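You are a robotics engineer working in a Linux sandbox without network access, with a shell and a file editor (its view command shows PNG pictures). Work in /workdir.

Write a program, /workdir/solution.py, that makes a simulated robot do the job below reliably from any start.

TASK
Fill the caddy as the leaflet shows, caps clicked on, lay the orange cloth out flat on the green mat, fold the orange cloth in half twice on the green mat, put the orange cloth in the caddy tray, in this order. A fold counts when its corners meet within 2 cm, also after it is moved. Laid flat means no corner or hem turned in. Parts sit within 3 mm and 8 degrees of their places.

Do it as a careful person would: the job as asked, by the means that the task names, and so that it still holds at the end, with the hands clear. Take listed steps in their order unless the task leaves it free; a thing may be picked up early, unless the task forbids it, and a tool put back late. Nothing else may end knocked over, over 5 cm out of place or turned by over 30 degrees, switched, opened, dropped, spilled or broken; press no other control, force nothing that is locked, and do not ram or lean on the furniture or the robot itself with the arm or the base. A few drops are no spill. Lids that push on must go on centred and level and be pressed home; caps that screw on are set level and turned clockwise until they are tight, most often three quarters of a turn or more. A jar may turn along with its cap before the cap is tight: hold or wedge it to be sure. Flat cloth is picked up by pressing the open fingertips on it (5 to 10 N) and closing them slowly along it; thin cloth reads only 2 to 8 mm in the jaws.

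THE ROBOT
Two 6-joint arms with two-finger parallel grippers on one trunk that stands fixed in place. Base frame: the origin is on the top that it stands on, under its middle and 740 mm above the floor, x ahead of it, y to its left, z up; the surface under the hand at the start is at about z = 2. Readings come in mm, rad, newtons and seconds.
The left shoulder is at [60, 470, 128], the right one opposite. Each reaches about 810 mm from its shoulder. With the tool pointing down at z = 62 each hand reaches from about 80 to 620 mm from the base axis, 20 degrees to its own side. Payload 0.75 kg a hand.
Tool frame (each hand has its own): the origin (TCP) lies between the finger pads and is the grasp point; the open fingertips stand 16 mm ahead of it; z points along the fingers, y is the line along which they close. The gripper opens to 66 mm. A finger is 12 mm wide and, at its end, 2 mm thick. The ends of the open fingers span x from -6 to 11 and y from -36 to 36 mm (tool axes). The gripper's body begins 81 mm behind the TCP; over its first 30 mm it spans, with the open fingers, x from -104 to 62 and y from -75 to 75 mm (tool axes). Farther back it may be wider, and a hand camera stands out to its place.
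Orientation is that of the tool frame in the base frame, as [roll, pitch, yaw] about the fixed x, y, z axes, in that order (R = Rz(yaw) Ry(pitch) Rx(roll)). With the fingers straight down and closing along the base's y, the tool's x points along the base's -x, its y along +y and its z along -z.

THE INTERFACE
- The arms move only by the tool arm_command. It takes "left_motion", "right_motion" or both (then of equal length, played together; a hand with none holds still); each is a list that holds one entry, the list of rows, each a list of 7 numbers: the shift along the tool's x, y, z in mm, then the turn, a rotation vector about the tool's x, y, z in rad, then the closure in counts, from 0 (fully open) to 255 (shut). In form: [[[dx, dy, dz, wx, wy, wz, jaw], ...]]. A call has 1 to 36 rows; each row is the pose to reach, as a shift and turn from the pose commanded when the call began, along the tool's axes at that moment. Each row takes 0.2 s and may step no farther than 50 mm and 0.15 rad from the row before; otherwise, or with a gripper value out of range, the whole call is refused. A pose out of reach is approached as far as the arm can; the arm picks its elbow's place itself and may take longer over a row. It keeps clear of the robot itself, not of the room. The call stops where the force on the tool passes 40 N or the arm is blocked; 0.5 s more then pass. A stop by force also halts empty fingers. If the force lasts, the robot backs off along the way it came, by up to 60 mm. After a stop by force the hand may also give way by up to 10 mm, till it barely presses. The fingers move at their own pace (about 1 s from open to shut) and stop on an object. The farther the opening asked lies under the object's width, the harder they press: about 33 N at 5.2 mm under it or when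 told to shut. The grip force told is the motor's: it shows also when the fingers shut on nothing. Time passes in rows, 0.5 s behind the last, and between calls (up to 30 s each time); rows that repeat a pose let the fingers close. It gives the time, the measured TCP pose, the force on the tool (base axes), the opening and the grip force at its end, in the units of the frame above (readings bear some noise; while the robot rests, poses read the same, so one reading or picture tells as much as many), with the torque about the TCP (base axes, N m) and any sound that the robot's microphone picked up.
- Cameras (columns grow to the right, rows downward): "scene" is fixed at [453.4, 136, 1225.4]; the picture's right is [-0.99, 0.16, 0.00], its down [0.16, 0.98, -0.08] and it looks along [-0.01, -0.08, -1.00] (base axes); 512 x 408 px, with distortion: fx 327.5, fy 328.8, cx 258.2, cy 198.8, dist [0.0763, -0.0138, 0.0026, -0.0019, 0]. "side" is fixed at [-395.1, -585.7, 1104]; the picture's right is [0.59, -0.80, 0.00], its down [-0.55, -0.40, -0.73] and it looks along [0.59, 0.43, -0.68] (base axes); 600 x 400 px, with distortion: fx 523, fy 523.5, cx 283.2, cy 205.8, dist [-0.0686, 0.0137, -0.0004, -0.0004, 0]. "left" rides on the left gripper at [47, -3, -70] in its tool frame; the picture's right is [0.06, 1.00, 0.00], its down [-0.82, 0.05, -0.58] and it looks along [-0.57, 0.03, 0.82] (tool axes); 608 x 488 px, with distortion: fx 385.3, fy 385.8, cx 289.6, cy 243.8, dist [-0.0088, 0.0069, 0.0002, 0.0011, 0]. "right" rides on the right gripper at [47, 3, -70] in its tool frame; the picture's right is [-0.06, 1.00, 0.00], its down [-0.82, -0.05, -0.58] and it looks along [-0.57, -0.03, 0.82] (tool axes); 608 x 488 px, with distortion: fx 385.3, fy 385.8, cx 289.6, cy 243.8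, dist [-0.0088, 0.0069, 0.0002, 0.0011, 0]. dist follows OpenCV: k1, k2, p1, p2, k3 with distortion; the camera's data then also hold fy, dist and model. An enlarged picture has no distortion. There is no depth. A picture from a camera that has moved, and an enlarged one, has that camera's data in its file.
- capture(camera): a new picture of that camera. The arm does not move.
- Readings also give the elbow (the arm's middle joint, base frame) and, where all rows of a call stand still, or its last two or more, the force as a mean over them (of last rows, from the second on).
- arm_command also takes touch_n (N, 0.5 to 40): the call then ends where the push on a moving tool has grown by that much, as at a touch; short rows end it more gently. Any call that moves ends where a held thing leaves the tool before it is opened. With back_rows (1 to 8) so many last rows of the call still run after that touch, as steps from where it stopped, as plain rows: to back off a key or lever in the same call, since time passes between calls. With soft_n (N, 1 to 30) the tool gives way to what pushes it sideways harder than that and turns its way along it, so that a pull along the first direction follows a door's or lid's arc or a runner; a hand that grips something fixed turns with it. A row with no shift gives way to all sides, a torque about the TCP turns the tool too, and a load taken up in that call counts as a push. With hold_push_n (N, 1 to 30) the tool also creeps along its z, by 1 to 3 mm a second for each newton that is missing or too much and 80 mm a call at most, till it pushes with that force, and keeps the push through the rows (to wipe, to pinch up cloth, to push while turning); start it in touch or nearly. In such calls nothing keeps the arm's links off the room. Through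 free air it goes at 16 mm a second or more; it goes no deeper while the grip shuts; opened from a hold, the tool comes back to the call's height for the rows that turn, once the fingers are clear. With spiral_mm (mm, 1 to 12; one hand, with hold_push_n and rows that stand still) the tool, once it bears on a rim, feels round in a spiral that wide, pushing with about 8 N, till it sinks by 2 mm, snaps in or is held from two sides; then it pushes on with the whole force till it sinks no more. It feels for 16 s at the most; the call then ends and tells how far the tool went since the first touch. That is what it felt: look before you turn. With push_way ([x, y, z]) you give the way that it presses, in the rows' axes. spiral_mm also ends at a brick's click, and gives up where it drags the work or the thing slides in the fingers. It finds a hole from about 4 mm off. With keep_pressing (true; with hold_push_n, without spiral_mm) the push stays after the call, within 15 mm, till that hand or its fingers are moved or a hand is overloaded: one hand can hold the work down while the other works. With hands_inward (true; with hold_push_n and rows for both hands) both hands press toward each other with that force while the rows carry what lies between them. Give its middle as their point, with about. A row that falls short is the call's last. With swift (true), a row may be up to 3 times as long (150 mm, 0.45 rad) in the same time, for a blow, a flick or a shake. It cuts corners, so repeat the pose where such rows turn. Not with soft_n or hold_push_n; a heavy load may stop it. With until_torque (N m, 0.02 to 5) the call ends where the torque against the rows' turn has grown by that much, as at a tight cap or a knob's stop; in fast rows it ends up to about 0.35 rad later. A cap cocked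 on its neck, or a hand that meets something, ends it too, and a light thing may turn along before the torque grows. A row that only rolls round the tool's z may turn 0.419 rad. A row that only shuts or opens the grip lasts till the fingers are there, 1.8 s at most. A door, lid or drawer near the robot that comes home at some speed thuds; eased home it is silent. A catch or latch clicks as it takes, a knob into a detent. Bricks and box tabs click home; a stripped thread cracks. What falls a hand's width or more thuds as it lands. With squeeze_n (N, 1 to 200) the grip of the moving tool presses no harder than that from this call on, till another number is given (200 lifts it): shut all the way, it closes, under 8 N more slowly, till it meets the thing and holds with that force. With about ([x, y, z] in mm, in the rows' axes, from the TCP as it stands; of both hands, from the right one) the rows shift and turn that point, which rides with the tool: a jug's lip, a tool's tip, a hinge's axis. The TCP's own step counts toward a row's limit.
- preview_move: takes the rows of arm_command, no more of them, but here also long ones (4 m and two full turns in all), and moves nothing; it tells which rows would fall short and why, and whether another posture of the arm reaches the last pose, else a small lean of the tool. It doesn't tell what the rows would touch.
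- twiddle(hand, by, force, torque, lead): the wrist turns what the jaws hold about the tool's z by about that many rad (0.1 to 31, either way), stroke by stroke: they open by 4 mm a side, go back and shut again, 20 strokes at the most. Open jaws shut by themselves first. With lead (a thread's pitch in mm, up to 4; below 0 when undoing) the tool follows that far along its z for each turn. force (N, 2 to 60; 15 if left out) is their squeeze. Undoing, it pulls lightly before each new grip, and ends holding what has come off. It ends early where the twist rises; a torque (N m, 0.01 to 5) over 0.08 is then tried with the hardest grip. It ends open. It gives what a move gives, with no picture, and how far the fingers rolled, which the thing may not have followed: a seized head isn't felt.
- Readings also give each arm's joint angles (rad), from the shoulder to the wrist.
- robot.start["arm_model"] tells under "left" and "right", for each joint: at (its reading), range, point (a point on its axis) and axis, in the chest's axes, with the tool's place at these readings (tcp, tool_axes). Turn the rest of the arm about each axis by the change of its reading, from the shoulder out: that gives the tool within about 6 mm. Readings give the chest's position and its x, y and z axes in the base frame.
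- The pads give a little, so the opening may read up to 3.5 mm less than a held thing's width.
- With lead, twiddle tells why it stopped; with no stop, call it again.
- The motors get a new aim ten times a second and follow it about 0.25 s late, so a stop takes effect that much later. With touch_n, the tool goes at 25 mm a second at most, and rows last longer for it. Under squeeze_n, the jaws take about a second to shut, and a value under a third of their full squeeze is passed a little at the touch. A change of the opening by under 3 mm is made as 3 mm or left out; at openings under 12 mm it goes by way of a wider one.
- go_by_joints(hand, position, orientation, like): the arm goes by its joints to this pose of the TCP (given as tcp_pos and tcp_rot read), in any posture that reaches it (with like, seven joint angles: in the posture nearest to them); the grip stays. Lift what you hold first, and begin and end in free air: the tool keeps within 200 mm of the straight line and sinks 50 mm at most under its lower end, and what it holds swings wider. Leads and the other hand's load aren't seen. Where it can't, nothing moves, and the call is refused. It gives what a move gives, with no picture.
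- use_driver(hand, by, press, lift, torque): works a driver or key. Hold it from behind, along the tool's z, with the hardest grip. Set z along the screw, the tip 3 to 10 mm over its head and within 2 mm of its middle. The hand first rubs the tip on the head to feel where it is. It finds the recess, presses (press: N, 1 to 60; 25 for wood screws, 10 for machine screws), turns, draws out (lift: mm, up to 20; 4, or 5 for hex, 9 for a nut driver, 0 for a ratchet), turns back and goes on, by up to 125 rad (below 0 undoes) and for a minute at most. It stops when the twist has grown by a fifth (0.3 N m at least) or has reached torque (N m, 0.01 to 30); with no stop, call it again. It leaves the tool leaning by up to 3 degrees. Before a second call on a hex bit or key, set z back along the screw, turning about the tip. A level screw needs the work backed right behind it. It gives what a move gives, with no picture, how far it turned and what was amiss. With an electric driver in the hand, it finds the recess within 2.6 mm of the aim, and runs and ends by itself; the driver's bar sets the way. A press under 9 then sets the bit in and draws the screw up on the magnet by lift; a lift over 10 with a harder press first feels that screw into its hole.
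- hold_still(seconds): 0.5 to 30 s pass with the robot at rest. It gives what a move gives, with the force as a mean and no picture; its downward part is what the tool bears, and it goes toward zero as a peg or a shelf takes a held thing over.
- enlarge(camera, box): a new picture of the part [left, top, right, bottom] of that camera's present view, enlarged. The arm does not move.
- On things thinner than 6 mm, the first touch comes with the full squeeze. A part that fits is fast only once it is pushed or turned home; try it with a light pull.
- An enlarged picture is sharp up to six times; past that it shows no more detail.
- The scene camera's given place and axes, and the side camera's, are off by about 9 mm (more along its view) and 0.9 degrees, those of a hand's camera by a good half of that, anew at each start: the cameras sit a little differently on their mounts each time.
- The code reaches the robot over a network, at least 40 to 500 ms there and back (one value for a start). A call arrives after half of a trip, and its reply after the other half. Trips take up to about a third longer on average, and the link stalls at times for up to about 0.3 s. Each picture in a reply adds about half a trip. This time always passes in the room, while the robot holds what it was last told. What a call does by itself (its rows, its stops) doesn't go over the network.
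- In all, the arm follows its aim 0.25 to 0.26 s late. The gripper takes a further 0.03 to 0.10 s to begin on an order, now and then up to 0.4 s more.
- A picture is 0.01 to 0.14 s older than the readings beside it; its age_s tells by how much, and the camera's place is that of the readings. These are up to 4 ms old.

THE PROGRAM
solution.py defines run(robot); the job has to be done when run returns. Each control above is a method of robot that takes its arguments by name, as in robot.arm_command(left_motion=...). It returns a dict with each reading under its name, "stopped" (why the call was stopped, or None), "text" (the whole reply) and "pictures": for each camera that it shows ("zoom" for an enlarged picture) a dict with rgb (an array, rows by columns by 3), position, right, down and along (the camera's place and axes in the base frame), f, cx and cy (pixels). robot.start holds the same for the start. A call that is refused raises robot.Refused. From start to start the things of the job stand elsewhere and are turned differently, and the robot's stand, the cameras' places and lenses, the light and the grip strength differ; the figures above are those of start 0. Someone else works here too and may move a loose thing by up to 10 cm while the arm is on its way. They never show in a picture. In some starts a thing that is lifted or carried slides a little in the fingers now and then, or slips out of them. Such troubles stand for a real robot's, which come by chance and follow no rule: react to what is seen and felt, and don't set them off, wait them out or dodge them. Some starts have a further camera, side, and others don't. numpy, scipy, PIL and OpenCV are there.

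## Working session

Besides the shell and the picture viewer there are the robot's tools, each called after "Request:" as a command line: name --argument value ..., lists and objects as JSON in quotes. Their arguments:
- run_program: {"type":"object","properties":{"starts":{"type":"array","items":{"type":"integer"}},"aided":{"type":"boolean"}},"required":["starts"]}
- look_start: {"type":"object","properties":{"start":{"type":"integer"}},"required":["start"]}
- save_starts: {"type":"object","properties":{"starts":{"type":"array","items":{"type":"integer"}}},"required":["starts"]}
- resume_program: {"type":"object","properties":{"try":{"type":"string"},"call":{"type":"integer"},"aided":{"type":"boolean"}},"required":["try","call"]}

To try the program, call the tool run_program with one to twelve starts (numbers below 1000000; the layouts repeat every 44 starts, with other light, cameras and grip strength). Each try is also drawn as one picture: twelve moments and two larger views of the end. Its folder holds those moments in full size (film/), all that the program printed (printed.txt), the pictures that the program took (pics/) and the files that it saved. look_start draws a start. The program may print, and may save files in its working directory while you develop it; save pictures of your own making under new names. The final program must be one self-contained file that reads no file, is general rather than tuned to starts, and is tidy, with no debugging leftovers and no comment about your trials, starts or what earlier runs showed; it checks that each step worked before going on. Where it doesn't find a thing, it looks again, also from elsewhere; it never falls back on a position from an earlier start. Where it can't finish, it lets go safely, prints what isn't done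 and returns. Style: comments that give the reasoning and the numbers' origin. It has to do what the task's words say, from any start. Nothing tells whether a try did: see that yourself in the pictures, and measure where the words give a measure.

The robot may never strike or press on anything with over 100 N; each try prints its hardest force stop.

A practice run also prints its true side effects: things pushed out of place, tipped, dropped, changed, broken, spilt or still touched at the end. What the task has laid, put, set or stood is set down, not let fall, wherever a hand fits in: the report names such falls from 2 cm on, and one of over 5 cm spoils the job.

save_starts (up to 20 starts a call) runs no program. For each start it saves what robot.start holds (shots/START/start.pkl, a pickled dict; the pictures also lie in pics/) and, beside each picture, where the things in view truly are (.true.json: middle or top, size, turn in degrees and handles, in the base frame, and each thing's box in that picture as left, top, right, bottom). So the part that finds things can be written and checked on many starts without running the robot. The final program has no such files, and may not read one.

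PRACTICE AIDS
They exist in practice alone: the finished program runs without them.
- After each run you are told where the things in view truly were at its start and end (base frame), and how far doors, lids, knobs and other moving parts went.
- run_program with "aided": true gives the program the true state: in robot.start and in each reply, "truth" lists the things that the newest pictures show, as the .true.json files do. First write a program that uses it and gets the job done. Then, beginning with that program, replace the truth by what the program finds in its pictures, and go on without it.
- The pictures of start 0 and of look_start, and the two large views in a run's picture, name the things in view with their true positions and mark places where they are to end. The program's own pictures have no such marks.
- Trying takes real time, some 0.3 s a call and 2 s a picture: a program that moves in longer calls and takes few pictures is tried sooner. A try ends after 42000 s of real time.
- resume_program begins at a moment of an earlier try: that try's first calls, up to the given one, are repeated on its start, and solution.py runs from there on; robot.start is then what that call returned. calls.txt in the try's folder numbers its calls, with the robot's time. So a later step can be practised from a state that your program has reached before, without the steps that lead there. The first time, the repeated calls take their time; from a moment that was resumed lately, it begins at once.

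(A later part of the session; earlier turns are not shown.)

View /workdir/v/a.png

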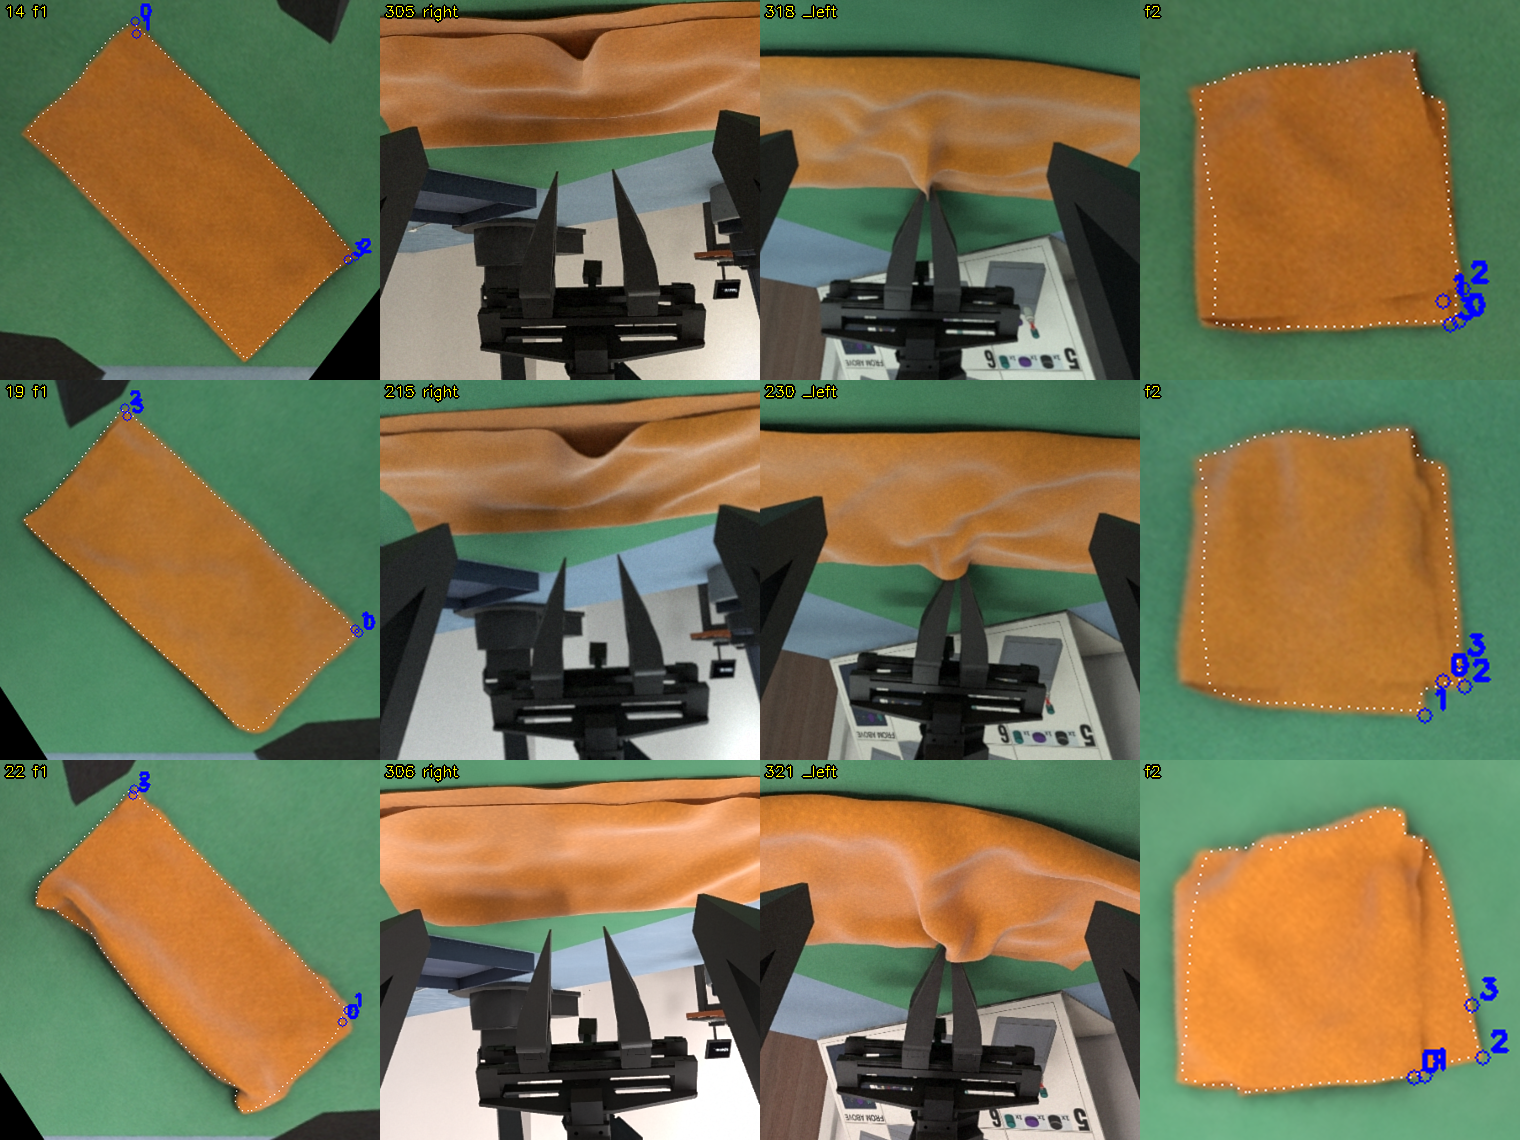

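```bash
cd /workdir && cat src/f_cloth.py
```

```text
# ---------------------------------------------------------------------------
# The cloth's outline on the table.
# ---------------------------------------------------------------------------

CLOTH_SIDE, CLOTH_TOP = 276.0, 3.0


def largest(mask):
    count, labels, stats, _ = cv2.connectedComponentsWithStats(mask.astype(np.uint8))
    return labels == 1 + np.argmax(stats[1:, cv2.CC_STAT_AREA]) if count > 1 else mask


def cloth_and_table(rgb):
    """Where a picture shows the cloth, and where it shows the bare mat, table or caddy."""
    smooth = cv2.GaussianBlur(rgb.astype(np.float32), (0, 0), 0.7)
    cloth = grown(orange(rgb), 1) & (smooth[..., 0] > 1.12 * smooth[..., 1])
    cloth = binary_fill_holes(cv2.morphologyEx(cloth.astype(np.uint8), cv2.MORPH_OPEN, np.ones((2, 2))))
    return cloth, grown(green(rgb) | blue(rgb), 2) & ~cloth & ~grown(robot_mask(rgb), 3)


class Vertex:
    """A point where the outline turns outward.

    A free corner of the cloth is sharp and square, with straight hems; where a fold or a crumple
    makes the vertex, it seldom is all three.  `belief` tells from 0 to 1 how much it looks free.
    """

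    def __init__(self, rim, place):
        nearest = np.argmin(length(rim - place))
        bend, middles, self.hems = min((self.sides(rim, nearest + k) for k in range(-8, 9, 2)), key=lambda s: s[0])
        steps = np.linalg.lstsq(self.hems.T * [1, -1], middles[1] - middles[0], rcond=None)[0]
        blunt = length(rim - middles[0] - steps[0] * self.hems[0]).min()
        skew = np.arcsin(np.clip(self.hems[0] @ self.hems[1], -1, 1))
        self.flaw = length([bend / 3, skew / 0.17, blunt / 3.5])
        self.place, self.belief, self.pinched = place, 1 / (1 + (self.flaw / 1.5) ** 4), False
        self.outward = unit(place - rim[(nearest + np.arange(-40, 41)) % len(rim)].mean(0))

    @staticmethod
    def sides(rim, index):
        """Lines along the rim from 5 to 32 mm on either side, and how far the rim strays from them."""
        points = rim[(index + np.outer([1, -1], np.arange(5, 32))) % len(rim)]
        middles, ways = points.mean(1), unit(points[:, 14:].mean(1) - points[:, :13].mean(1))
        return np.abs(np.cross(points - middles[:, None], ways[:, None])[..., 2]).max(1).sum(), middles, ways


class Outline:
    """The cloth's footprint, from pictures taken from several sides, in cells of 1 mm."""

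    def __init__(self, cameras, around, half=330, z=CLOTH_TOP):
        self.cameras, self.origin = cameras, at_height(np.round(around) - half, z)
        size = (2 * half + 1,) * 2
        points = self.origin + np.stack([*np.indices(size), np.zeros(size)], -1)
        self.covered, self.bare = [], []
        for camera in cameras:
            pixels = camera.project(points)
            for views, mask in zip((self.covered, self.bare), cloth_and_table(camera.rgb)):
                views.append(sample(np.pad(mask, 1).astype(np.float32), pixels + 1) > 0.5)
        # What stands high seems to lie farther off, so only what no picture shows bare is counted.
        bare = np.any(self.bare, 0)
        self.mask = largest(np.any(self.covered, 0) & ~bare & (points[..., 0] < 620))
        self.area = self.mask.sum()
        self.found = self.area > 400
        if self.found:
            self.middle = points[self.mask].mean(0)
            self.inside = distance_transform_edt(self.mask) - distance_transform_edt(~self.mask)
            contour = max(cv2.findContours(self.mask.astype(np.uint8), cv2.RETR_EXTERNAL, cv2.CHAIN_APPROX_NONE)[0], key=len)
            # So much of the rim has no bare table beside it: a finger or the picture's border cuts it.
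            self.hidden = (~grown(bare, 4)[contour[:, 0, 1], contour[:, 0, 0]]).sum()
            rim = gaussian_filter1d(self.world(contour), 1.0, axis=0, mode="wrap")
            run = np.r_[0, np.cumsum(length(np.diff(rim, axis=0)))]
            self.rim = np.stack([np.interp(np.arange(run[-1]), run, rim[:, k]) for k in range(3)], -1)
            self.hull = self.world(cv2.approxPolyDP(cv2.convexHull(contour), 5.0, True))

    def world(self, contour):
        return self.origin + np.c_[contour[:, 0, ::-1], np.zeros(len(contour))]

    def depth(self, points):
        """How far these points lie inside the footprint."""
        return sample(self.inside, (np.asarray(points) - self.origin)[..., 1::-1])

    def box(self, along):
        """The smallest rectangle around the footprint: its axes, the first one nearest to `along`, and its size."""
        angle = np.radians(cv2.minAreaRect(self.rim[:, :2].astype(np.float32))[2])
        axes = turn(Z * (bearing(along) + wrap(4 * (angle - bearing(along))) / 4))
        return axes, np.ptp(self.rim @ axes[:, :2], axis=0)

    def corners(self, along):
        """The outermost points, seen along that way: far left, far right, near right, near left."""
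        own = self.rim @ self.box(along)[0]
        return np.array([self.rim[np.argmax(own @ way)] for way in ([1, 1, 0], [1, -1, 0], [-1, -1, 0], [-1, 1, 0])])

    def edge(self, point, inward, within=30):
        """Where a line that comes in this way meets the cloth, near this point."""
        line = point + np.arange(-within, within, 0.5)[:, None] * inward
        inside = self.depth(line) > 0 if self.found else [True]
        if inside[0] or not np.any(inside):
            raise Setback("the cloth is not where it was")
        return line[np.argmax(inside)]

    def pinch_near(self, vertex, along, width, inset):
        """The spot nearest to a vertex where both fingertips, `width` apart, stand so far inside."""
        offsets = np.stack([*np.indices((61, 61)) * 2.0 - 60, np.zeros((61, 61))], -1).reshape(-1, 3)
        feet = np.array([a * width / 2 * along + b * 5 * np.cross(Z, along) for a in (-1, 1) for b in (-1, 1)])
        shortfall = np.maximum(0, inset - self.depth(vertex + offsets[:, None] + feet)).mean(1)
        return vertex + offsets[np.argmin(length(offsets) + 8 * shortfall)]


# ---------------------------------------------------------------------------
# Hands on the cloth.  A spot is where a hand's fingertips are, with the tool's axes.
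# ---------------------------------------------------------------------------

PINCH_WIDTH = 36.0
DRAG_LAG = 6.0  # how far a pressed hand trails its command
HELD = 0.7  # the jaws read 2 mm or more on cloth, and 0 on nothing
HAND = np.vstack([HAND_BODY, finger_points(PINCH_WIDTH)])


def tip_of(arm):
    return arm.pose[0] + arm.pose[1] @ TIP


def drawn_back(spot, distance):
    return tip_pose(spot[0] - distance * spot[1][:, 2], spot[1])


class ClothHands:
    def __init__(self, rig):
        self.rig, self.mat = rig, rig.mat

    def note(self, *a):
        pass

    def gap(self, pose):
        """The room between a hand and the furniture, the caddy, and the parts that stand in its wells."""
        points = pose[0] + HAND @ pose[1].T
        own = self.rig.caddy.own(points)
        boxes = ((np.r_[-CADDY_HALF, 0], np.r_[CADDY_HALF, CADDY_TOP]), ((86, -82, 0), (106, 0, 84)), ((76, -6, 0), (116, 34, 51)),
                 ((80, 52, 0), (112, 84, 99)))
        return min(room_gap(self.mat, points), *(box_gap(own, *box).min() for box in boxes))

    def hand_at(self, arm, tip, yaw, grounded=False):
        """The pose with the fingertips at `tip`, leaning as little as reach and room ask; None if there is none.

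        On the table the hand leans only about the line of its fingertips, so that both touch.
        """
        own = arm.heading(tip)
        for lean in np.arange(0, 0.61 if grounded else 1.01, 0.05):
            axes = tool_axes(yaw, lean * np.sign(np.cos(yaw - own))) if grounded else tool_axes(own, lean, own - yaw)
            if arm.reaches(tip_pose(tip, axes), 0.7) and self.gap(tip_pose(tip, axes)) > 7:
                return tip_pose(tip, axes)
        return None

    def eased(self, arm, tip, axes):
        """The pose with the fingertips at `tip`, leant away from the shoulder where the reach asks for it."""
        poses = [tip_pose(tip, turn(np.cross(level(arm.heading(tip)), Z) * lean) @ axes) for lean in np.arange(0, 0.71, 0.05)]
        return next((pose for pose in poses if arm.reaches(pose, 0.7)), poses[-1])

    def look(self, around):
        """The cloth's outline, seen by both hands from above, and by turned hands too if fingers hide a part."""
        rig, cameras = self.rig, []
        for spin in (0, 0.7, -0.7):
            views = {}
            for arm in rig.arms:
                poses = (rig.view_of(arm, around, 0, lean, spin, 470, 0.15) for lean in np.arange(0.0, 0.9, 0.1))
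                views[arm] = next((pose for pose in poses if arm.reaches(pose, 0.6)), rig.home(arm))
            rig.swing(views, jaws={arm: 0 for arm in rig.arms})
            cameras += [rig.look(arm) for arm in rig.arms]
            outline = Outline(cameras, around)
            if not outline.found or outline.hidden < 8:
                break
        return outline

    def find(self, around):
        """Looks for the cloth there, and then all over the table."""
        for place in [around] + [self.mat.world([x, y, 0]) for x, y in ((0, -330), (0, 0), (-120, -200), (-50, 250))]:
            outline = self.look(place)
            if outline.found and length(outline.middle - place) > 120:
                outline = self.look(outline.middle)
            if outline.area > 6000:
                return outline
        raise Trouble("the cloth was not found")

    def hover(self, poses):
        """Brings these hands to their poses, the left one first, and any other one out of their way."""
        rig = self.rig
        rig.swing({rig.left: poses.get(rig.left) or rig.home(rig.left), rig.right: rig.home(rig.right)})
        if rig.right in poses:
            rig.swing({rig.right: poses[rig.right]})

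    def pressing(self, arms, force):
        """Options for a call that presses straight down.  Two hands can only press along their fingers."""
        return dict(hold_push_n=force, **({"push_way": (arms[0].aim[1].T @ -Z).tolist()} if len(arms) == 1 else {}))

    def touch(self, spots, width, force):
        """Sets the fingertips on the cloth, so far apart."""
        rig, arms = self.rig, list(spots)
        rig.move({arm: [tip_pose(tip + 30 * Z, axes)] for arm, (tip, axes) in spots.items()},
                 jaws={arm: jaw_for(width) for arm in arms})
        rig.settle(arms, 1.5, 2)
        rig.move({arm: [tip_pose(tip + 4 * Z, axes)] for arm, (tip, axes) in spots.items()}, speed=60, free=False)
        rig.stay({arm: arm.jaw for arm in arms}, rows=3, **self.pressing(arms, force))

    def slide(self, orders, force):
        """Each hand shifts along the table, and slowly works its fingers meanwhile; orders are (shift, jaw)."""
        rows = {}
        for arm, (shift, jaw) in orders.items():
            arm.jaw = jaw
            rows[arm] = [tuple((place + share * shift, axes) for place, axes in (arm.reading, arm.aim))
                         for share in np.linspace(0.2, 1, 7)[1:]]
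        self.rig.send(rows, gradually=True, **(self.pressing(list(orders), force) if force else {}))
        for arm in orders:
            arm.goal, arm.target = arm.q, None

    def pinch(self, spots, width):
        """Gathers a ridge between the pressed fingertips; returns the hands that missed."""
        self.touch(spots, width, 7)
        self.slide({arm: (0 * Z, SHUT) for arm in spots}, 7)
        self.note("pinch")
        return [arm for arm in spots if arm.width < HELD]

    def wipe(self, arm, spot, shift, width):
        """Pushes the top layer along under lightly pressed fingertips, until they have truly gone that far."""
        self.touch({arm: spot}, width, 3)
        start, way = tip_of(arm), unit(shift)
        for lag in (3, 0, 0):
            missing = (shift + start - tip_of(arm)) @ way
            if missing > 2.5:
                self.slide({arm: ((missing + lag) * way, arm.jaw)}, 3)
        self.note("wiped %.0f" % ((tip_of(arm) - start) @ way))
        self.lift([arm], 35)

    def lift(self, arms, height):
        for arm in arms:
            arm.target = None
        self.rig.move({arm: [self.eased(arm, tip_of(arm) + height * Z, arm.pose[1])] for arm in arms}, speed=120, free=False)
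        for arm in arms:
            self.rig.fix_aim(arm)

    def let_go(self):
        """Sets down what a hand still holds of the cloth, and takes both hands away."""
        rig = self.rig
        holding = [arm for arm in rig.arms if arm.jaw == SHUT and arm.width > HELD and tip_of(arm)[2] > 30]
        if holding:
            paths = {}
            for arm in holding:
                # It is put down where it hangs if that is over the mat, or else at the mat's nearest part.
                place = self.mat.world(np.clip(self.mat.own(tip_of(arm)), (-140, -200, 0), (110, 120, 0)))
                paths[arm] = [self.eased(arm, at_height(place, z), arm.pose[1]) for z in (max(tip_of(arm)[2], 60), 25)]
                arm.target = None
            rig.move(paths, speed=120, free=False)
        rig.stay({arm: jaw_for(max(arm.width, 30)) for arm in rig.arms}, rows=2)
        rig.go_home(rig.arms)


# ---------------------------------------------------------------------------
# Laying the cloth out flat.
#
# Hung from anywhere, a cloth has a corner lowest.  So a heap is trailed out by one hand, which
# bares a corner.  Then both hands lift the two likeliest corners, draw them apart and lay the cloth
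# down again, until they have had two neighbours.  The last wrinkles are wiped out.
# ---------------------------------------------------------------------------

class Pinch:
    """One fingertip stays at `anchor`, and the other comes to it from `anchor + PINCH_WIDTH * out`."""

    def __init__(self, hands, arm, anchor, out, yaw, vertex):
        self.hands, self.arm, self.anchor, self.out, self.yaw, self.vertex = hands, arm, anchor, out, yaw, vertex

    def moved(self, anchor, angle=0.0):
        return Pinch(self.hands, self.arm, anchor, turn(Z * angle) @ self.out, self.yaw + angle, self.vertex)

    def open_pose(self, height=0.0, grounded=True):
        return self.hands.hand_at(self.arm, self.anchor + self.out * PINCH_WIDTH / 2 + Z * height, self.yaw, grounded)

    def pose(self, height=0.0, grounded=False):
        return self.hands.hand_at(self.arm, self.anchor + Z * height, self.yaw, grounded)


def needed(pose):
    if not pose:
        raise Setback("a hand has no room there")
    return pose


class Flattening(ClothHands):
    def __init__(self, rig):
        super().__init__(rig)
        # The cloth is laid toward the robot, and as near to its middle line as the caddy leaves room for.
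        self.spot = self.mat.world([-15, min(25, self.mat.own(rig.caddy.world([0, 0, 0]))[1] - 295), CLOTH_TOP])
        # The pinches last let go of, and the way that they led the cloth.
        self.released, self.led = [], None

    def plan_pinch(self, arm, outline, vertex, out, angle=0.0):
        """The fingers close along `out`, or as near to that as there is room.

        Of the two yaws that do so, the hand takes the one that suits a later turn by `angle`.
        """
        own = arm.heading(vertex.place) - angle / 2
        for twist in (0, 0.25, -0.25, 0.5, -0.5, 0.75, -0.75):
            along = turn(Z * twist) @ out
            anchor = outline.pinch_near(vertex.place, along, PINCH_WIDTH, 7) - along * PINCH_WIDTH / 2
            pinch = Pinch(self, arm, anchor, along, own + wrap(2 * (bearing(along) + np.pi / 2 - own)) / 2, vertex)
            if pinch.open_pose(0) and pinch.open_pose(110, False) and pinch.pose(0, True) and pinch.pose(40):
                return pinch
        return None

    def take(self, pinches):
        """Each hand pinches up its vertex, after a look from close by; one that misses tries farther in."""
        rig = self.rig
        self.hover({p.arm: p.open_pose(110, False) for p in pinches})
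        for inset in (7, 10, 14):
            spots = {}
            for p in pinches:
                close = Outline([rig.picture(p.arm)], p.vertex.place, 110)
                near = close.rim[length(close.rim - p.vertex.place) < (20 if inset == 7 else 45)] if close.found else []
                if not len(near):
                    raise Setback("the cloth is not where it was")
                middle = close.pinch_near(near[np.argmax(near @ p.vertex.outward)], p.out, PINCH_WIDTH, inset)
                p.anchor = middle - p.out * PINCH_WIDTH / 2
                spots[p.arm] = (middle, needed(p.open_pose())[1])
            self.touch(spots, PINCH_WIDTH, 6)
            self.slide({p.arm: (-(PINCH_WIDTH / 2 + DRAG_LAG) * p.out, SHUT) for p in pinches}, 6)
            self.note("shut")
            pinches = [p for p in pinches if p.arm.width < HELD]
            if not pinches:
                return
            self.lift([p.arm for p in pinches], 35)
            rig.move({p.arm: [needed(p.open_pose(110, False))] for p in pinches}, jaws={p.arm: 0 for p in pinches})
        raise Setback("the pinch missed the cloth")

    def release(self, pinches, lead, force=5):
        """Undoes the pinches: pressed fingers that open spread the ridge between them flat again."""
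        arms = [p.arm for p in pinches]
        if force:
            self.rig.stay({arm: SHUT for arm in arms}, rows=2, **self.pressing(arms, force))
        self.slide({p.arm: ((PINCH_WIDTH / 2 + DRAG_LAG) * p.out, jaw_for(PINCH_WIDTH + 3)) for p in pinches}, force)
        self.note("open")
        self.lift(arms, 110)
        self.released, self.led = pinches, lead

    def trail(self, outline, vertices):
        """The right hand hangs the cloth from one vertex and trails it out across the mat."""
        arm, way = self.rig.right, self.mat.axes[:, 1]
        for vertex in sorted(vertices, key=lambda v: -v.belief - length(v.place - outline.middle) / 200):
            options = [self.plan_pinch(arm, outline, vertex, turn(Z * angle) @ vertex.outward) for angle in (0.79, -0.79, 1.57)]
            if any(options):
                break
        else:
            raise Trouble("the cloth lies out of reach")
        pinch = min(filter(None, options), key=lambda p: length(p.anchor + p.out * PINCH_WIDTH / 2 - vertex.place))
        self.take([pinch])
        end = self.spot + 110 * way - 20 * X
        start = end - 420 * way
        stages = [(pinch.anchor, 40), ((pinch.anchor + start) / 2, 220), (start, 375),
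                  (end - 230 * way, 170), (end - 40 * way, 15), (end, 8)]
        path = [needed(pinch.moved(place).pose(height)) for place, height in stages]
        self.rig.move({arm: path[:3]}, speed=160, rest=2, free=False)
        self.rig.move({arm: path[3:]}, speed=150, free=False)
        self.release([pinch.moved(end)], way, self.trail_force)

    def lay_paths(self, outline, pinches, span):
        """Both hands' paths up to where the cloth hangs and down to where it lies, `span` apart by then."""
        line, middle = pinches[0].anchor - pinches[1].anchor, (pinches[0].anchor + pinches[1].anchor) / 2
        across = self.mat.axes[:, 1]
        angle = wrap(bearing(across) - bearing(line))
        # The hands lead and the cloth follows them, with the same face up as before.
        lead = self.mat.axes[:, 0] * np.sign((middle - outline.middle) @ np.cross(line, Z))
        # The left hand keeps to its place beside the caddy, however far the right one goes out.
        end = self.spot + (CLOTH_SIDE / 2 - 14) * lead + 100 * across
        start = end - (340 if lead[0] > 0 else 290) * lead

        def held(left, share, apart):
            places = left, left - apart * turn(Z * angle * share) @ unit(line)
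            return [p.moved(place, angle * share) for p, place in zip(pinches, places)]

        stages = []
        for share in np.linspace(0, 1, 5):
            half = turn(Z * angle * share) @ line / 2
            place = middle + (start - length(line) / 2 * across - middle) * share
            stages.append((held(place + half, share, length(line)), min(280, 45 + 345 * share), False))
        stages += [(held(place, 1, span), height, height < 20)
                   for place, height in ((start, 280), ((start + end) / 2, 115), (end - 35 * lead, 14), (end, 5))]
        paths = {p.arm: [needed(pair[k].pose(height, grounded)) for pair, height, grounded in stages]
                 for k, p in enumerate(pinches)}
        for p in stages[-1][0]:
            needed(p.open_pose())
        return paths, stages[-1][0], lead

    def plan_lay(self, outline, vertices):
        """Pinches at the two vertices most like neighbouring corners that the hands can manage."""
        offers = []
        for pair in itertools.permutations(vertices, 2):
            line = pair[0].place - pair[1].place
            angle = wrap(bearing(self.mat.axes[:, 1]) - bearing(line))
            if 165 < length(line) < 380 and abs(angle) < 1.9:
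                aside = (outline.rim - pair[0].place) @ np.cross(Z, unit(line))
                # A corner's hem leads to its neighbour, and little cloth lies beyond the line between them.
                hem = max(v.belief * np.exp(-(1 - (v.hems @ unit(way)).max()) / 0.045) for v, way in zip(pair, (-line, line)))
                offers.append((100 * (pair[0].belief + pair[1].belief) + 60 * hem - min(aside.max(), -aside.min())
                               - 0.5 * abs(length(line) - 270) - 20 * abs(angle)
                               - 150 * (pair[0].pinched and pair[1].pinched), pair, unit(line), angle))
        for worth, pair, line, angle in sorted(offers, key=lambda offer: -offer[0]):
            pinches = [self.plan_pinch(arm, outline, vertex, out, angle)
                       for arm, vertex, out in zip(self.rig.arms, pair, (line, -line))]
            if all(pinches) and length(pinches[0].anchor - pinches[1].anchor) > 140:
                try:
                    self.lay_paths(outline, pinches, 200)
                    self.note("pair %.0f" % worth, outline, pair)
                    return pinches
                except Setback:
                    pass
        return None

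    def lay(self, outline, pinches):
        rig = self.rig
        self.take(pinches)
        paths = self.lay_paths(outline, pinches, 200)[0]
        rig.move({arm: path[:5] for arm, path in paths.items()}, speed=160, turning=0.8, rest=1, free=False)
        # The right hand creeps outward until the cloth between the hands is taut.
        rig.stay({rig.right: SHUT}, rows=2, hold_push_n=2, push_way=(rig.right.aim[1].T @ -self.mat.axes[:, 1]).tolist())
        span = length(tip_of(rig.left) - tip_of(rig.right))
        self.note("taut %.0f of %.0f" % (span, length(pinches[0].anchor - pinches[1].anchor)))
        paths, ends, lead = self.lay_paths(outline, pinches, min(span - 2, 290))
        rig.move({arm: path[5:] for arm, path in paths.items()}, speed=130, free=False)
        self.note("laid")
        self.release(ends, lead)

    def smooth(self, outline):
        """Presses a hand on each end of a diagonal and wipes them apart; then the same on the other one."""
        rig = self.rig
        far_left, far_right, near_right, near_left = outline.corners(X)
        for corners in ((near_left, far_right), (far_left, near_right)):
            spots, orders = {}, {}
            for arm, corner in zip(rig.arms, corners):
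                out = unit(corner - outline.middle)
                # The fingertips stand side by side across the diagonal, or as nearly so as there is room.
                for yaw in sorted(arm.heading(corner) + np.arange(-1.6, 1.61, 0.2), key=lambda a: abs(np.sin(a - bearing(out)))):
                    tip = outline.pinch_near(corner, level(yaw + np.pi / 2), self.wipe_width, 6)
                    poses = [self.hand_at(arm, tip + step, yaw, True) for step in (25 * out, 0 * Z, 60 * Z)]
                    if all(poses):
                        break
                spots[arm], orders[arm] = (tip, needed(all(poses) and poses[0])[1]), (30 * out, jaw_for(self.wipe_width))
            self.hover({arm: self.eased(arm, tip + 110 * Z, axes) for arm, (tip, axes) in spots.items()})
            self.touch(spots, self.wipe_width, 4)
            self.slide(orders, 4)
            self.note("wipe")
            self.lift(rig.arms, 110)

    def vertices(self, outline):
        """The outline's vertices, with what is known of them from the last move."""
        vertices = [Vertex(outline.rim, place) for place in outline.hull]
        if self.led is not None:
            last = min(vertices, key=lambda v: v.place @ self.led)
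            last.belief = max(last.belief, 0.6)
        for p in self.released:
            distances = [length(v.place - p.anchor - PINCH_WIDTH * p.out) for v in vertices]
            if min(distances) < 45:
                vertex = vertices[np.argmin(distances)]
                vertex.belief, vertex.pinched = max(vertex.belief, 0.7 * p.vertex.belief), True
        self.released, self.led = [], None
        return vertices

    def is_flat(self, outline):
        """Four clean corners on the mat, a side's length apart, with the whole cloth spread between them."""
        corners = outline.corners(X)
        sides = length(corners - np.roll(corners, 1, 0))
        flaws = [Vertex(outline.rim, corner).flaw for corner in corners]
        self.note("square %.3f sides %s flaws %s hidden %d" % (outline.area / CLOTH_SIDE ** 2, sides.round(), np.round(flaws, 1), outline.hidden))
        return (outline.area > 0.96 * CLOTH_SIDE ** 2 and sides.min() > CLOTH_SIDE - 11 and max(flaws) < 2
                and np.all(np.abs(self.mat.own(corners)[:, :2]) < MAT_HALF))

    def flatten(self, around):
        """Returns the outline of the cloth, flat on the mat."""
        smoothed = 0
        for _ in range(self.rounds):
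            outline = self.find(around)
            around = outline.middle
            if self.is_flat(outline):
                return outline
            try:
                if outline.area > 0.87 * CLOTH_SIDE ** 2 and smoothed < 1:
                    smoothed += 1
                    self.note("smooth", outline)
                    self.smooth(outline)
                    continue
                smoothed, vertices = 0, self.vertices(outline)
                pinches = outline.area > 24000 and self.plan_lay(outline, vertices)
                if pinches:
                    self.lay(outline, pinches)
                else:
                    self.note("trail", outline)
                    self.trail(outline, vertices)
                around = self.spot
            except Setback as setback:
                self.note("setback %s" % setback)
                self.let_go()
        raise Trouble("the cloth could not be laid flat")
```

```bash
cd /workdir && cat src/g_fold.py src/dev.py src/devk.py
```

```text
# ---------------------------------------------------------------------------
# Folding the cloth and putting it away.
#
# A cloth that hangs from the line of its fold has its halves level by their own weight.  So each
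# fold is made by pinching both ends of that line, lifting, and laying the cloth down from its hems.
# ---------------------------------------------------------------------------

class Folding(Flattening):
    def __init__(self, rig):
        super().__init__(rig)
        # The folds are made as near to the robot's middle line as mat and caddy allow.
        self.middle = self.mat.world([-26, np.clip(-50 - self.mat.place[1], -10, 15), CLOTH_TOP])
        # The first fold is laid askew, so that each hand can lean in along the line of the second.
        self.askew = self.mat.axes @ level(-np.pi / 4)

    def hang_and_lay(self, spots, end, lead, stages, stretch=0.0):
        """Lifts both pinches, turns their line across `lead`, and lays the cloth with that line at `end`.

        Stages are (distance still to go, height, tilt of the fingers toward the cloth that trails).
        """
        rig = self.rig
        tips = [spots[arm][0] for arm in rig.arms]
        middle, half = np.mean(tips, 0), at_height(tips[0] - tips[1], 0) / 2
        half += unit(half) * stretch / 2
        angle = wrap(2 * (bearing(lead) + np.pi / 2 - bearing(half))) / 2

        def go(steps, **options):
            paths = {arm: [self.eased(arm, at_height(place, z) + side * turn(Z * angle * share) @ half,
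                                      turn(np.cross(Z, lead) * tilt) @ turn(Z * angle * share) @ spots[arm][1])
                           for place, z, share, tilt in steps] for arm, side in zip(rig.arms, (1, -1))}
            rig.move(paths, speed=105, free=False, **options)

        steps = [(end - back * lead, z, 1, tilt) for back, z, tilt in stages]
        start, top, _, tilt = steps[0]
        go([(middle, 50, 0, 0), (middle + 0.15 * (start - middle), top - 5, 0, 0)], rest=1)
        go([((middle + start) / 2, top + 2, 0.5, tilt / 2), steps[0]], rest=3)
        self.note("hang")
        go(steps[1:])
        self.note("laid")
        # The fingers open only so far that they slip off the ridge, and leave along their own line.
        rig.stay({arm: jaw_for(16) for arm in rig.arms}, rows=3)
        go([(end + 22 * lead, 35, 1, steps[-1][3]), (end + 25 * lead, 110, 1, steps[-1][3] / 2)])
        for arm in rig.arms:
            rig.fix_aim(arm)

    def pinch_edge(self, arm, point, inward, axes, width):
        """Pinches the cloth along its edge, 11 mm inside, after a look from close by; returns the spot."""
        for extra in (0, 3, 6):
            point = Outline([self.rig.picture(arm)], point, 120).edge(point, inward)
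            if not self.pinch({arm: (point + (11 + extra / 2) * inward, axes)}, width + extra):
                return tip_of(arm), axes
            self.lift([arm], 35)
            self.rig.move({arm: [drawn_back((point, axes), 100)]}, jaws={arm: 0})
        raise Setback("the pinch missed the cloth")

    def fold_first(self, outline):
        rig = self.rig
        far_left, far_right, near_right, near_left = outline.corners(X)
        ends = (far_left + near_left) / 2, (far_right + near_right) / 2
        inwards = unit(ends[1] - ends[0]), unit(ends[0] - ends[1])
        spots = {arm: (outline.edge(end, inward) + 11 * inward, tool_axes(bearing(inward), lean))
                 for arm, end, inward, lean in zip(rig.arms, ends, inwards, (0.1, 0.2))}
        self.hover({arm: drawn_back(spot, 110) for arm, spot in spots.items()})
        for arm, inward in zip(rig.arms, inwards):
            # The close look tells how far the hem is; where its middle is, the corners told better.
            tip, axes = spots[arm]
            spots[arm] = Outline([rig.picture(arm)], tip, 120).edge(tip - 11 * inward, inward, 12) + 11 * inward, axes
        if self.pinch(spots, 30):
            raise Setback("the pinch missed the cloth")
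        self.hang_and_lay(spots, self.middle - 55 * self.askew, -self.askew,
                          [(162, 167, 0.4), (103, 96, 0.5), (35, 28, 0.6), (0, 11, 0.6)])

    def fold_second(self, outline):
        """One end of this fold lies on the first, where a pinch takes both layers.  At the other end it
        would take the top layer alone; so that is wiped back, and the lower one pinched, which carries it."""
        rig, left, right = self.rig, self.rig.left, self.rig.right
        far_left, far_right, near_right, near_left = outline.corners(self.askew)
        closed, hems = (near_left + near_right) / 2, (far_left + far_right) / 2
        along = unit(hems - closed)
        closed, hems = outline.edge(closed, along), outline.edge(hems, -along)
        leaning, facing = tool_axes(bearing(along), 0.55), tool_axes(bearing(-along), 0.75)
        top = hems - 58 * along + Z
        self.hover({left: drawn_back((top, leaning), 110)})
        self.wipe(left, (top, leaning), -15 * along, 34)
        rig.swing({right: drawn_back((hems - 11 * along, facing), 110), left: tip_pose(top - 30 * along + 50 * Z, leaning)})
        spots = {right: self.pinch_edge(right, hems, -along, facing, 30)}
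        self.wipe(left, (top - 21 * along, leaning), 13 * along, 40)
        rig.move({left: [drawn_back((closed, leaning), 90)]}, jaws={left: 0})
        spots[left] = self.pinch_edge(left, closed, along, leaning, 32)
        lead = self.mat.axes[:, 0]
        self.hang_and_lay(spots, self.middle + 42 * lead + 10 * Y, lead,
                          [(200, 165, 0.1), (185, 135, 0.2), (95, 95, 0.3), (30, 27, 0.3), (0, 12, 0.3)], 2)

    def is_folded(self, outline, along, size):
        """Whether the outline is a full rectangle of this size; a layer that is off would make it larger."""
        measured = outline.box(along)[1]
        self.note("box %s fill %.3f hidden %d" % (measured.round(), outline.area / measured.prod(), outline.hidden), outline)
        return np.all(np.abs(measured - size) < self.fold_slack) and outline.area > 0.8 * measured.prod()

    def carry(self, outline):
        """The left hand scoops up the folded edge next to the caddy and draws the cloth over the rim."""
        rig, arm, caddy = self.rig, self.rig.left, self.rig.caddy
        axes, size = outline.box(X)
        way, depth, gap = axes[:, 1], 28, 10
        far_left, _, _, near_left = outline.corners(X)
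        edge = outline.edge((far_left + near_left) / 2, -way)
        # The outer fingertip stands on the mat, the inner one on four layers.
        hand = turn(np.cross(Z, way) * 0.1) @ tool_axes(bearing(axes[:, 0]), 0.2)
        self.hover({arm: tip_pose(edge + 110 * Z, hand)})
        edge = Outline([rig.picture(arm)], edge, 120).edge(edge, -way, 20)
        self.touch({arm: (edge + (gap - depth) / 2 * way + 2 * Z, hand)}, depth + gap, 6)
        self.slide({arm: (-((depth + gap) / 2 + 4) * way, SHUT)}, 6)
        self.note("scoop")
        if arm.width < HELD:
            raise Setback("the fingers missed the cloth")
        way = caddy.axes[:, 1]
        tray = at_height(caddy.world(TRAY_MIDDLE), 0)
        end = tray + (size[1] / 2 - depth + 10) * way

        def held(place, z, tilt):
            return tip_pose(at_height(place, z), turn(np.cross(Z, way) * tilt) @ tool_axes(caddy.place[2], 0.2))

        rig.move({arm: [held(tip_of(arm) + 15 * way, 28, 0.3), held(tray - 141 * way, 70, 0.5), held(tray - 66 * way, 70, 0.5),
                        held(end - 50 * way, 45, 0.4), held(end, 12, 0.3)]}, speed=90, free=False)
        self.note("in")
        rig.stay({arm: jaw_for(20)}, rows=3)
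        rig.move({arm: [held(end + 5 * way, 60, 0.3), held(end, 150, 0)]}, speed=90, free=False)
        rig.fix_aim(arm)

    def fold(self, around):
        """Returns the outline of the cloth, folded twice.  A fold that came out badly is laid flat again."""
        for _ in range(self.fold_tries):
            outline = self.flatten(around)
            self.note("flat", outline)
            around = self.middle
            try:
                self.fold_first(outline)
                outline = self.find(around)
                if self.is_folded(outline, self.askew, (CLOTH_SIDE / 2, CLOTH_SIDE)):
                    self.fold_second(outline)
                    outline = self.find(around - 30 * X)
                    if self.is_folded(outline, X, CLOTH_SIDE / 2):
                        return outline
            except Setback as setback:
                self.note("setback %s" % setback)
                self.let_go()
        raise Trouble("the cloth could not be folded neatly")


# ---- dev only ----
import builtins, pickle, time, traceback
np.set_printoptions(suppress=True,linewidth=200,precision=1)
def print(*a):
    with open('out.txt','a') as f: builtins.print(*a,file=f)
class Spy:
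    def __init__(s,robot):
        s._r=robot; s.start=robot.start; s.Refused=robot.Refused; s.log=[]; s.t0=time.time(); s.last=robot.start; s.truth={}; s.npic=0; s.quiet=False
        s.note(robot.start); s.my=s.truth['green mat']['top'][1] if 'green mat' in s.truth else None
    def note(s,r):
        T=r.get('truth') or []
        for t in (T['things'] if isinstance(T,dict) else T): s.truth[t['name']]=t
    def __getattr__(s,k):
        f=getattr(s._r,k)
        def g(**kw):
            r=f(**kw); s.note(r)
            d={a:v for a,v in r.items() if a!='pictures'}; d.update(call=k,kw=kw,wall=time.time()-s.t0); s.log.append(d)
            if 'time_s' in r: s.last=r
            if k=='go_by_joints' and not s.quiet: print(f"  #{len(s.log)} t={r['time_s']} gbj {kw['hand']}",np.array(r[kw['hand']+'_tcp_pos'])-kw['position'],r['stopped'])
            if k=='arm_command' and not s.quiet:
                o={a:v for a,v in kw.items() if 'motion' not in a}
                for h in ('left','right'):
                    if h+'_motion' in kw:
                        arm=getattr(DEV['rig'],h); arm.read(r); p=arm.pose[0]; m=kw[h+'_motion'][0]
                        print(f"  #{len(s.log)} t={r['time_s']} w={time.time()-s.t0:.0f} {h[0]} n={len(m)} jaw={m[-1][6]} p={p} err={(p-arm.target[0]) if arm.target else ''} F={r[h+'_wrist_force']} wd={r[h+'_width']} {o or ''}")
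            if r.get('stopped'): print(f'     #{len(s.log)} TEXT',r['stopped'][:160])
            if 'heard' in r: print(f'     #{len(s.log)} SOUND',r['heard'])
            return r
        return g
DEV={}
def tw(p):
    """true base frame -> my frame"""
    rig=DEV['rig']; return rig.mat.world(np.array(p,float)-[374,rig.robot.my,0])
def tcloth(tag=''):
    c=DEV['rig'].robot.truth['orange cloth']; C=tw(c['own_corners'])
    if tag: print('  CLOTH',tag,C.round().astype(int).tolist(),c['lies_open'],c['top_z'])
    return C
def film(name,P,half=260):
    rig=DEV['rig']; r=rig.robot
    if name not in rig.fixed_cameras: return
    c=Camera(r.start['pictures'][name]); u=c.project(np.array(P,float)); k=half*c.focus[0]/c.depth(P); H,W=c.rgb.shape[:2]
    r.enlarge(camera=name,box=[int(v) for v in (max(0,u[0]-k*W/H),max(0,u[1]-k),min(W,u[0]+k*W/H),min(H,u[1]+k))])
_lf=Rig.learn_from
def _learn_from(self,arm,camera):
    n=len(arm.sightings); c=_lf(self,arm,camera)
    if len(arm.sightings)>n:
        s=arm.sightings[-1][1]; d=s.change[:3]+np.cross(s.change[3:6],arm.pose[0]-s.camera.position)
        print(f'  #{len(self.robot.log)} sight {arm.name} n={s.count} share={s.share:.2f} tip moved {d} rot {length(s.change[3:6])*57.3:.2f}')
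    else: print(f'  #{len(self.robot.log)} no sighting {arm.name}')
    return c
Rig.learn_from=_learn_from
def dev_run(robot,job):
    spy=Spy(robot); rig=DEV['rig']=Rig(spy)
    try: job(rig)
    except Exception: print(traceback.format_exc())
    finally: pickle.dump(spy.log,open('log.pkl','wb'))
def save_outline(o,tag,marks=()):
    """plan picture of an outline + its cameras, for offline work"""
    C=tcloth(); n=len(DEV['rig'].robot.log)+DEV.get('base',0); save_state()
    pickle.dump(dict(cams=[{k:v for k,v in c.__dict__.items() if k!="smooth"} for c in o.cameras],around=o.origin+330,C=C,mat=DEV['rig'].mat.place,tag=tag,marks=marks),open(f'o{n:03d}.pkl','wb'))
def save_state():
    rig=DEV['rig']; keep=lambda o,drop:{k:v for k,v in o.__dict__.items() if k not in drop}
    pickle.dump(dict(arms=[dict(keep(a,('sightings','lens')),sightings=[(q,dict(equations=s.equations,places=s.places,pose=(s.camera.position,s.camera.axes))) for q,s in a.sightings]) for a in rig.arms],
        mat=rig.mat.place,anchor=rig.landmarks[0].place,caddy=rig.caddy.place,empty=rig.caddy.empty,my=rig.robot.my,truth=rig.robot.truth),open(f's{len(rig.robot.log)+DEV.get("base",0):03d}.pkl','wb'))
def resume_run(robot,job,run,call):
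    import types
    st=pickle.load(open(f'/workdir/runs/{run}/s{call:03d}.pkl','rb')); start=pickle.load(open(f'/workdir/shots/{int(run.split("start")[1])%44}/start.pkl','rb'))
    spy=Spy(robot); spy.start=start; spy.truth=st['truth']; spy.my=st['my']; rig=DEV['rig']=Rig(spy); DEV['base']=call
    rig.caddy=Caddy(st['caddy']); rig.caddy.empty=st['empty']; rig.mat=Mat(st['mat'],rig.caddy); rig.mat.loose=.5; rig.surveyed=True; an=Caddy(st.get('anchor',st['caddy'])); an.stale=True; rig.landmarks=[an,rig.mat]
    for a,d in zip(rig.arms,st['arms']):
        a.__dict__.update(d); a.sightings=[(q,types.SimpleNamespace(equations=s['equations'],places=s['places'],camera=a.lens.placed(*s['pose']))) for q,s in d['sightings']]
    try: job(rig)
    except Exception: print(traceback.format_exc())
    finally: pickle.dump(spy.log,open('log.pkl','wb'))


# ---- dev: cloth notes ----
def _cnote(self,tag,o=None,pair=()):
    rig=self.rig; r=rig.robot
    if 'orange cloth' in r.truth:
        c=r.truth['orange cloth']; C=tw(c['own_corners']); t=f"{C.round().astype(int).tolist()} {c['lies_open']} {c['top_z']}"
    else: C=np.zeros((4,3)); t=''
    extra=' '.join('c%d:%.0f/%.2f'%(np.argmin(length(C-v.place)),length(C-v.place).min(),v.belief) for v in pair)
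    print(f"K #{len(r.log)+DEV.get('base',0)} t={r.last.get('time_s',0):.0f} w={time.time()-r.t0:.0f} |{tag} {extra}| {[a.width for a in rig.arms]} |{t}")
    if o is not None and not DEV.get('dry'):
        n=len(r.log)+DEV.get('base',0); save_state()
        pickle.dump(dict(cams=[{k:v for k,v in c.__dict__.items() if k!="smooth"} for c in o.cameras],around=o.origin+330,C=C,mat=rig.mat.place,tag=tag,marks=[(v.place,v.place) for v in pair]),open(f'o{n:03d}.pkl','wb'))
ClothHands.note=_cnote
Flattening.trail_force=0; Flattening.wipe_width=14; Flattening.rounds=12; Folding.fold_slack=40; Folding.fold_tries=1
```

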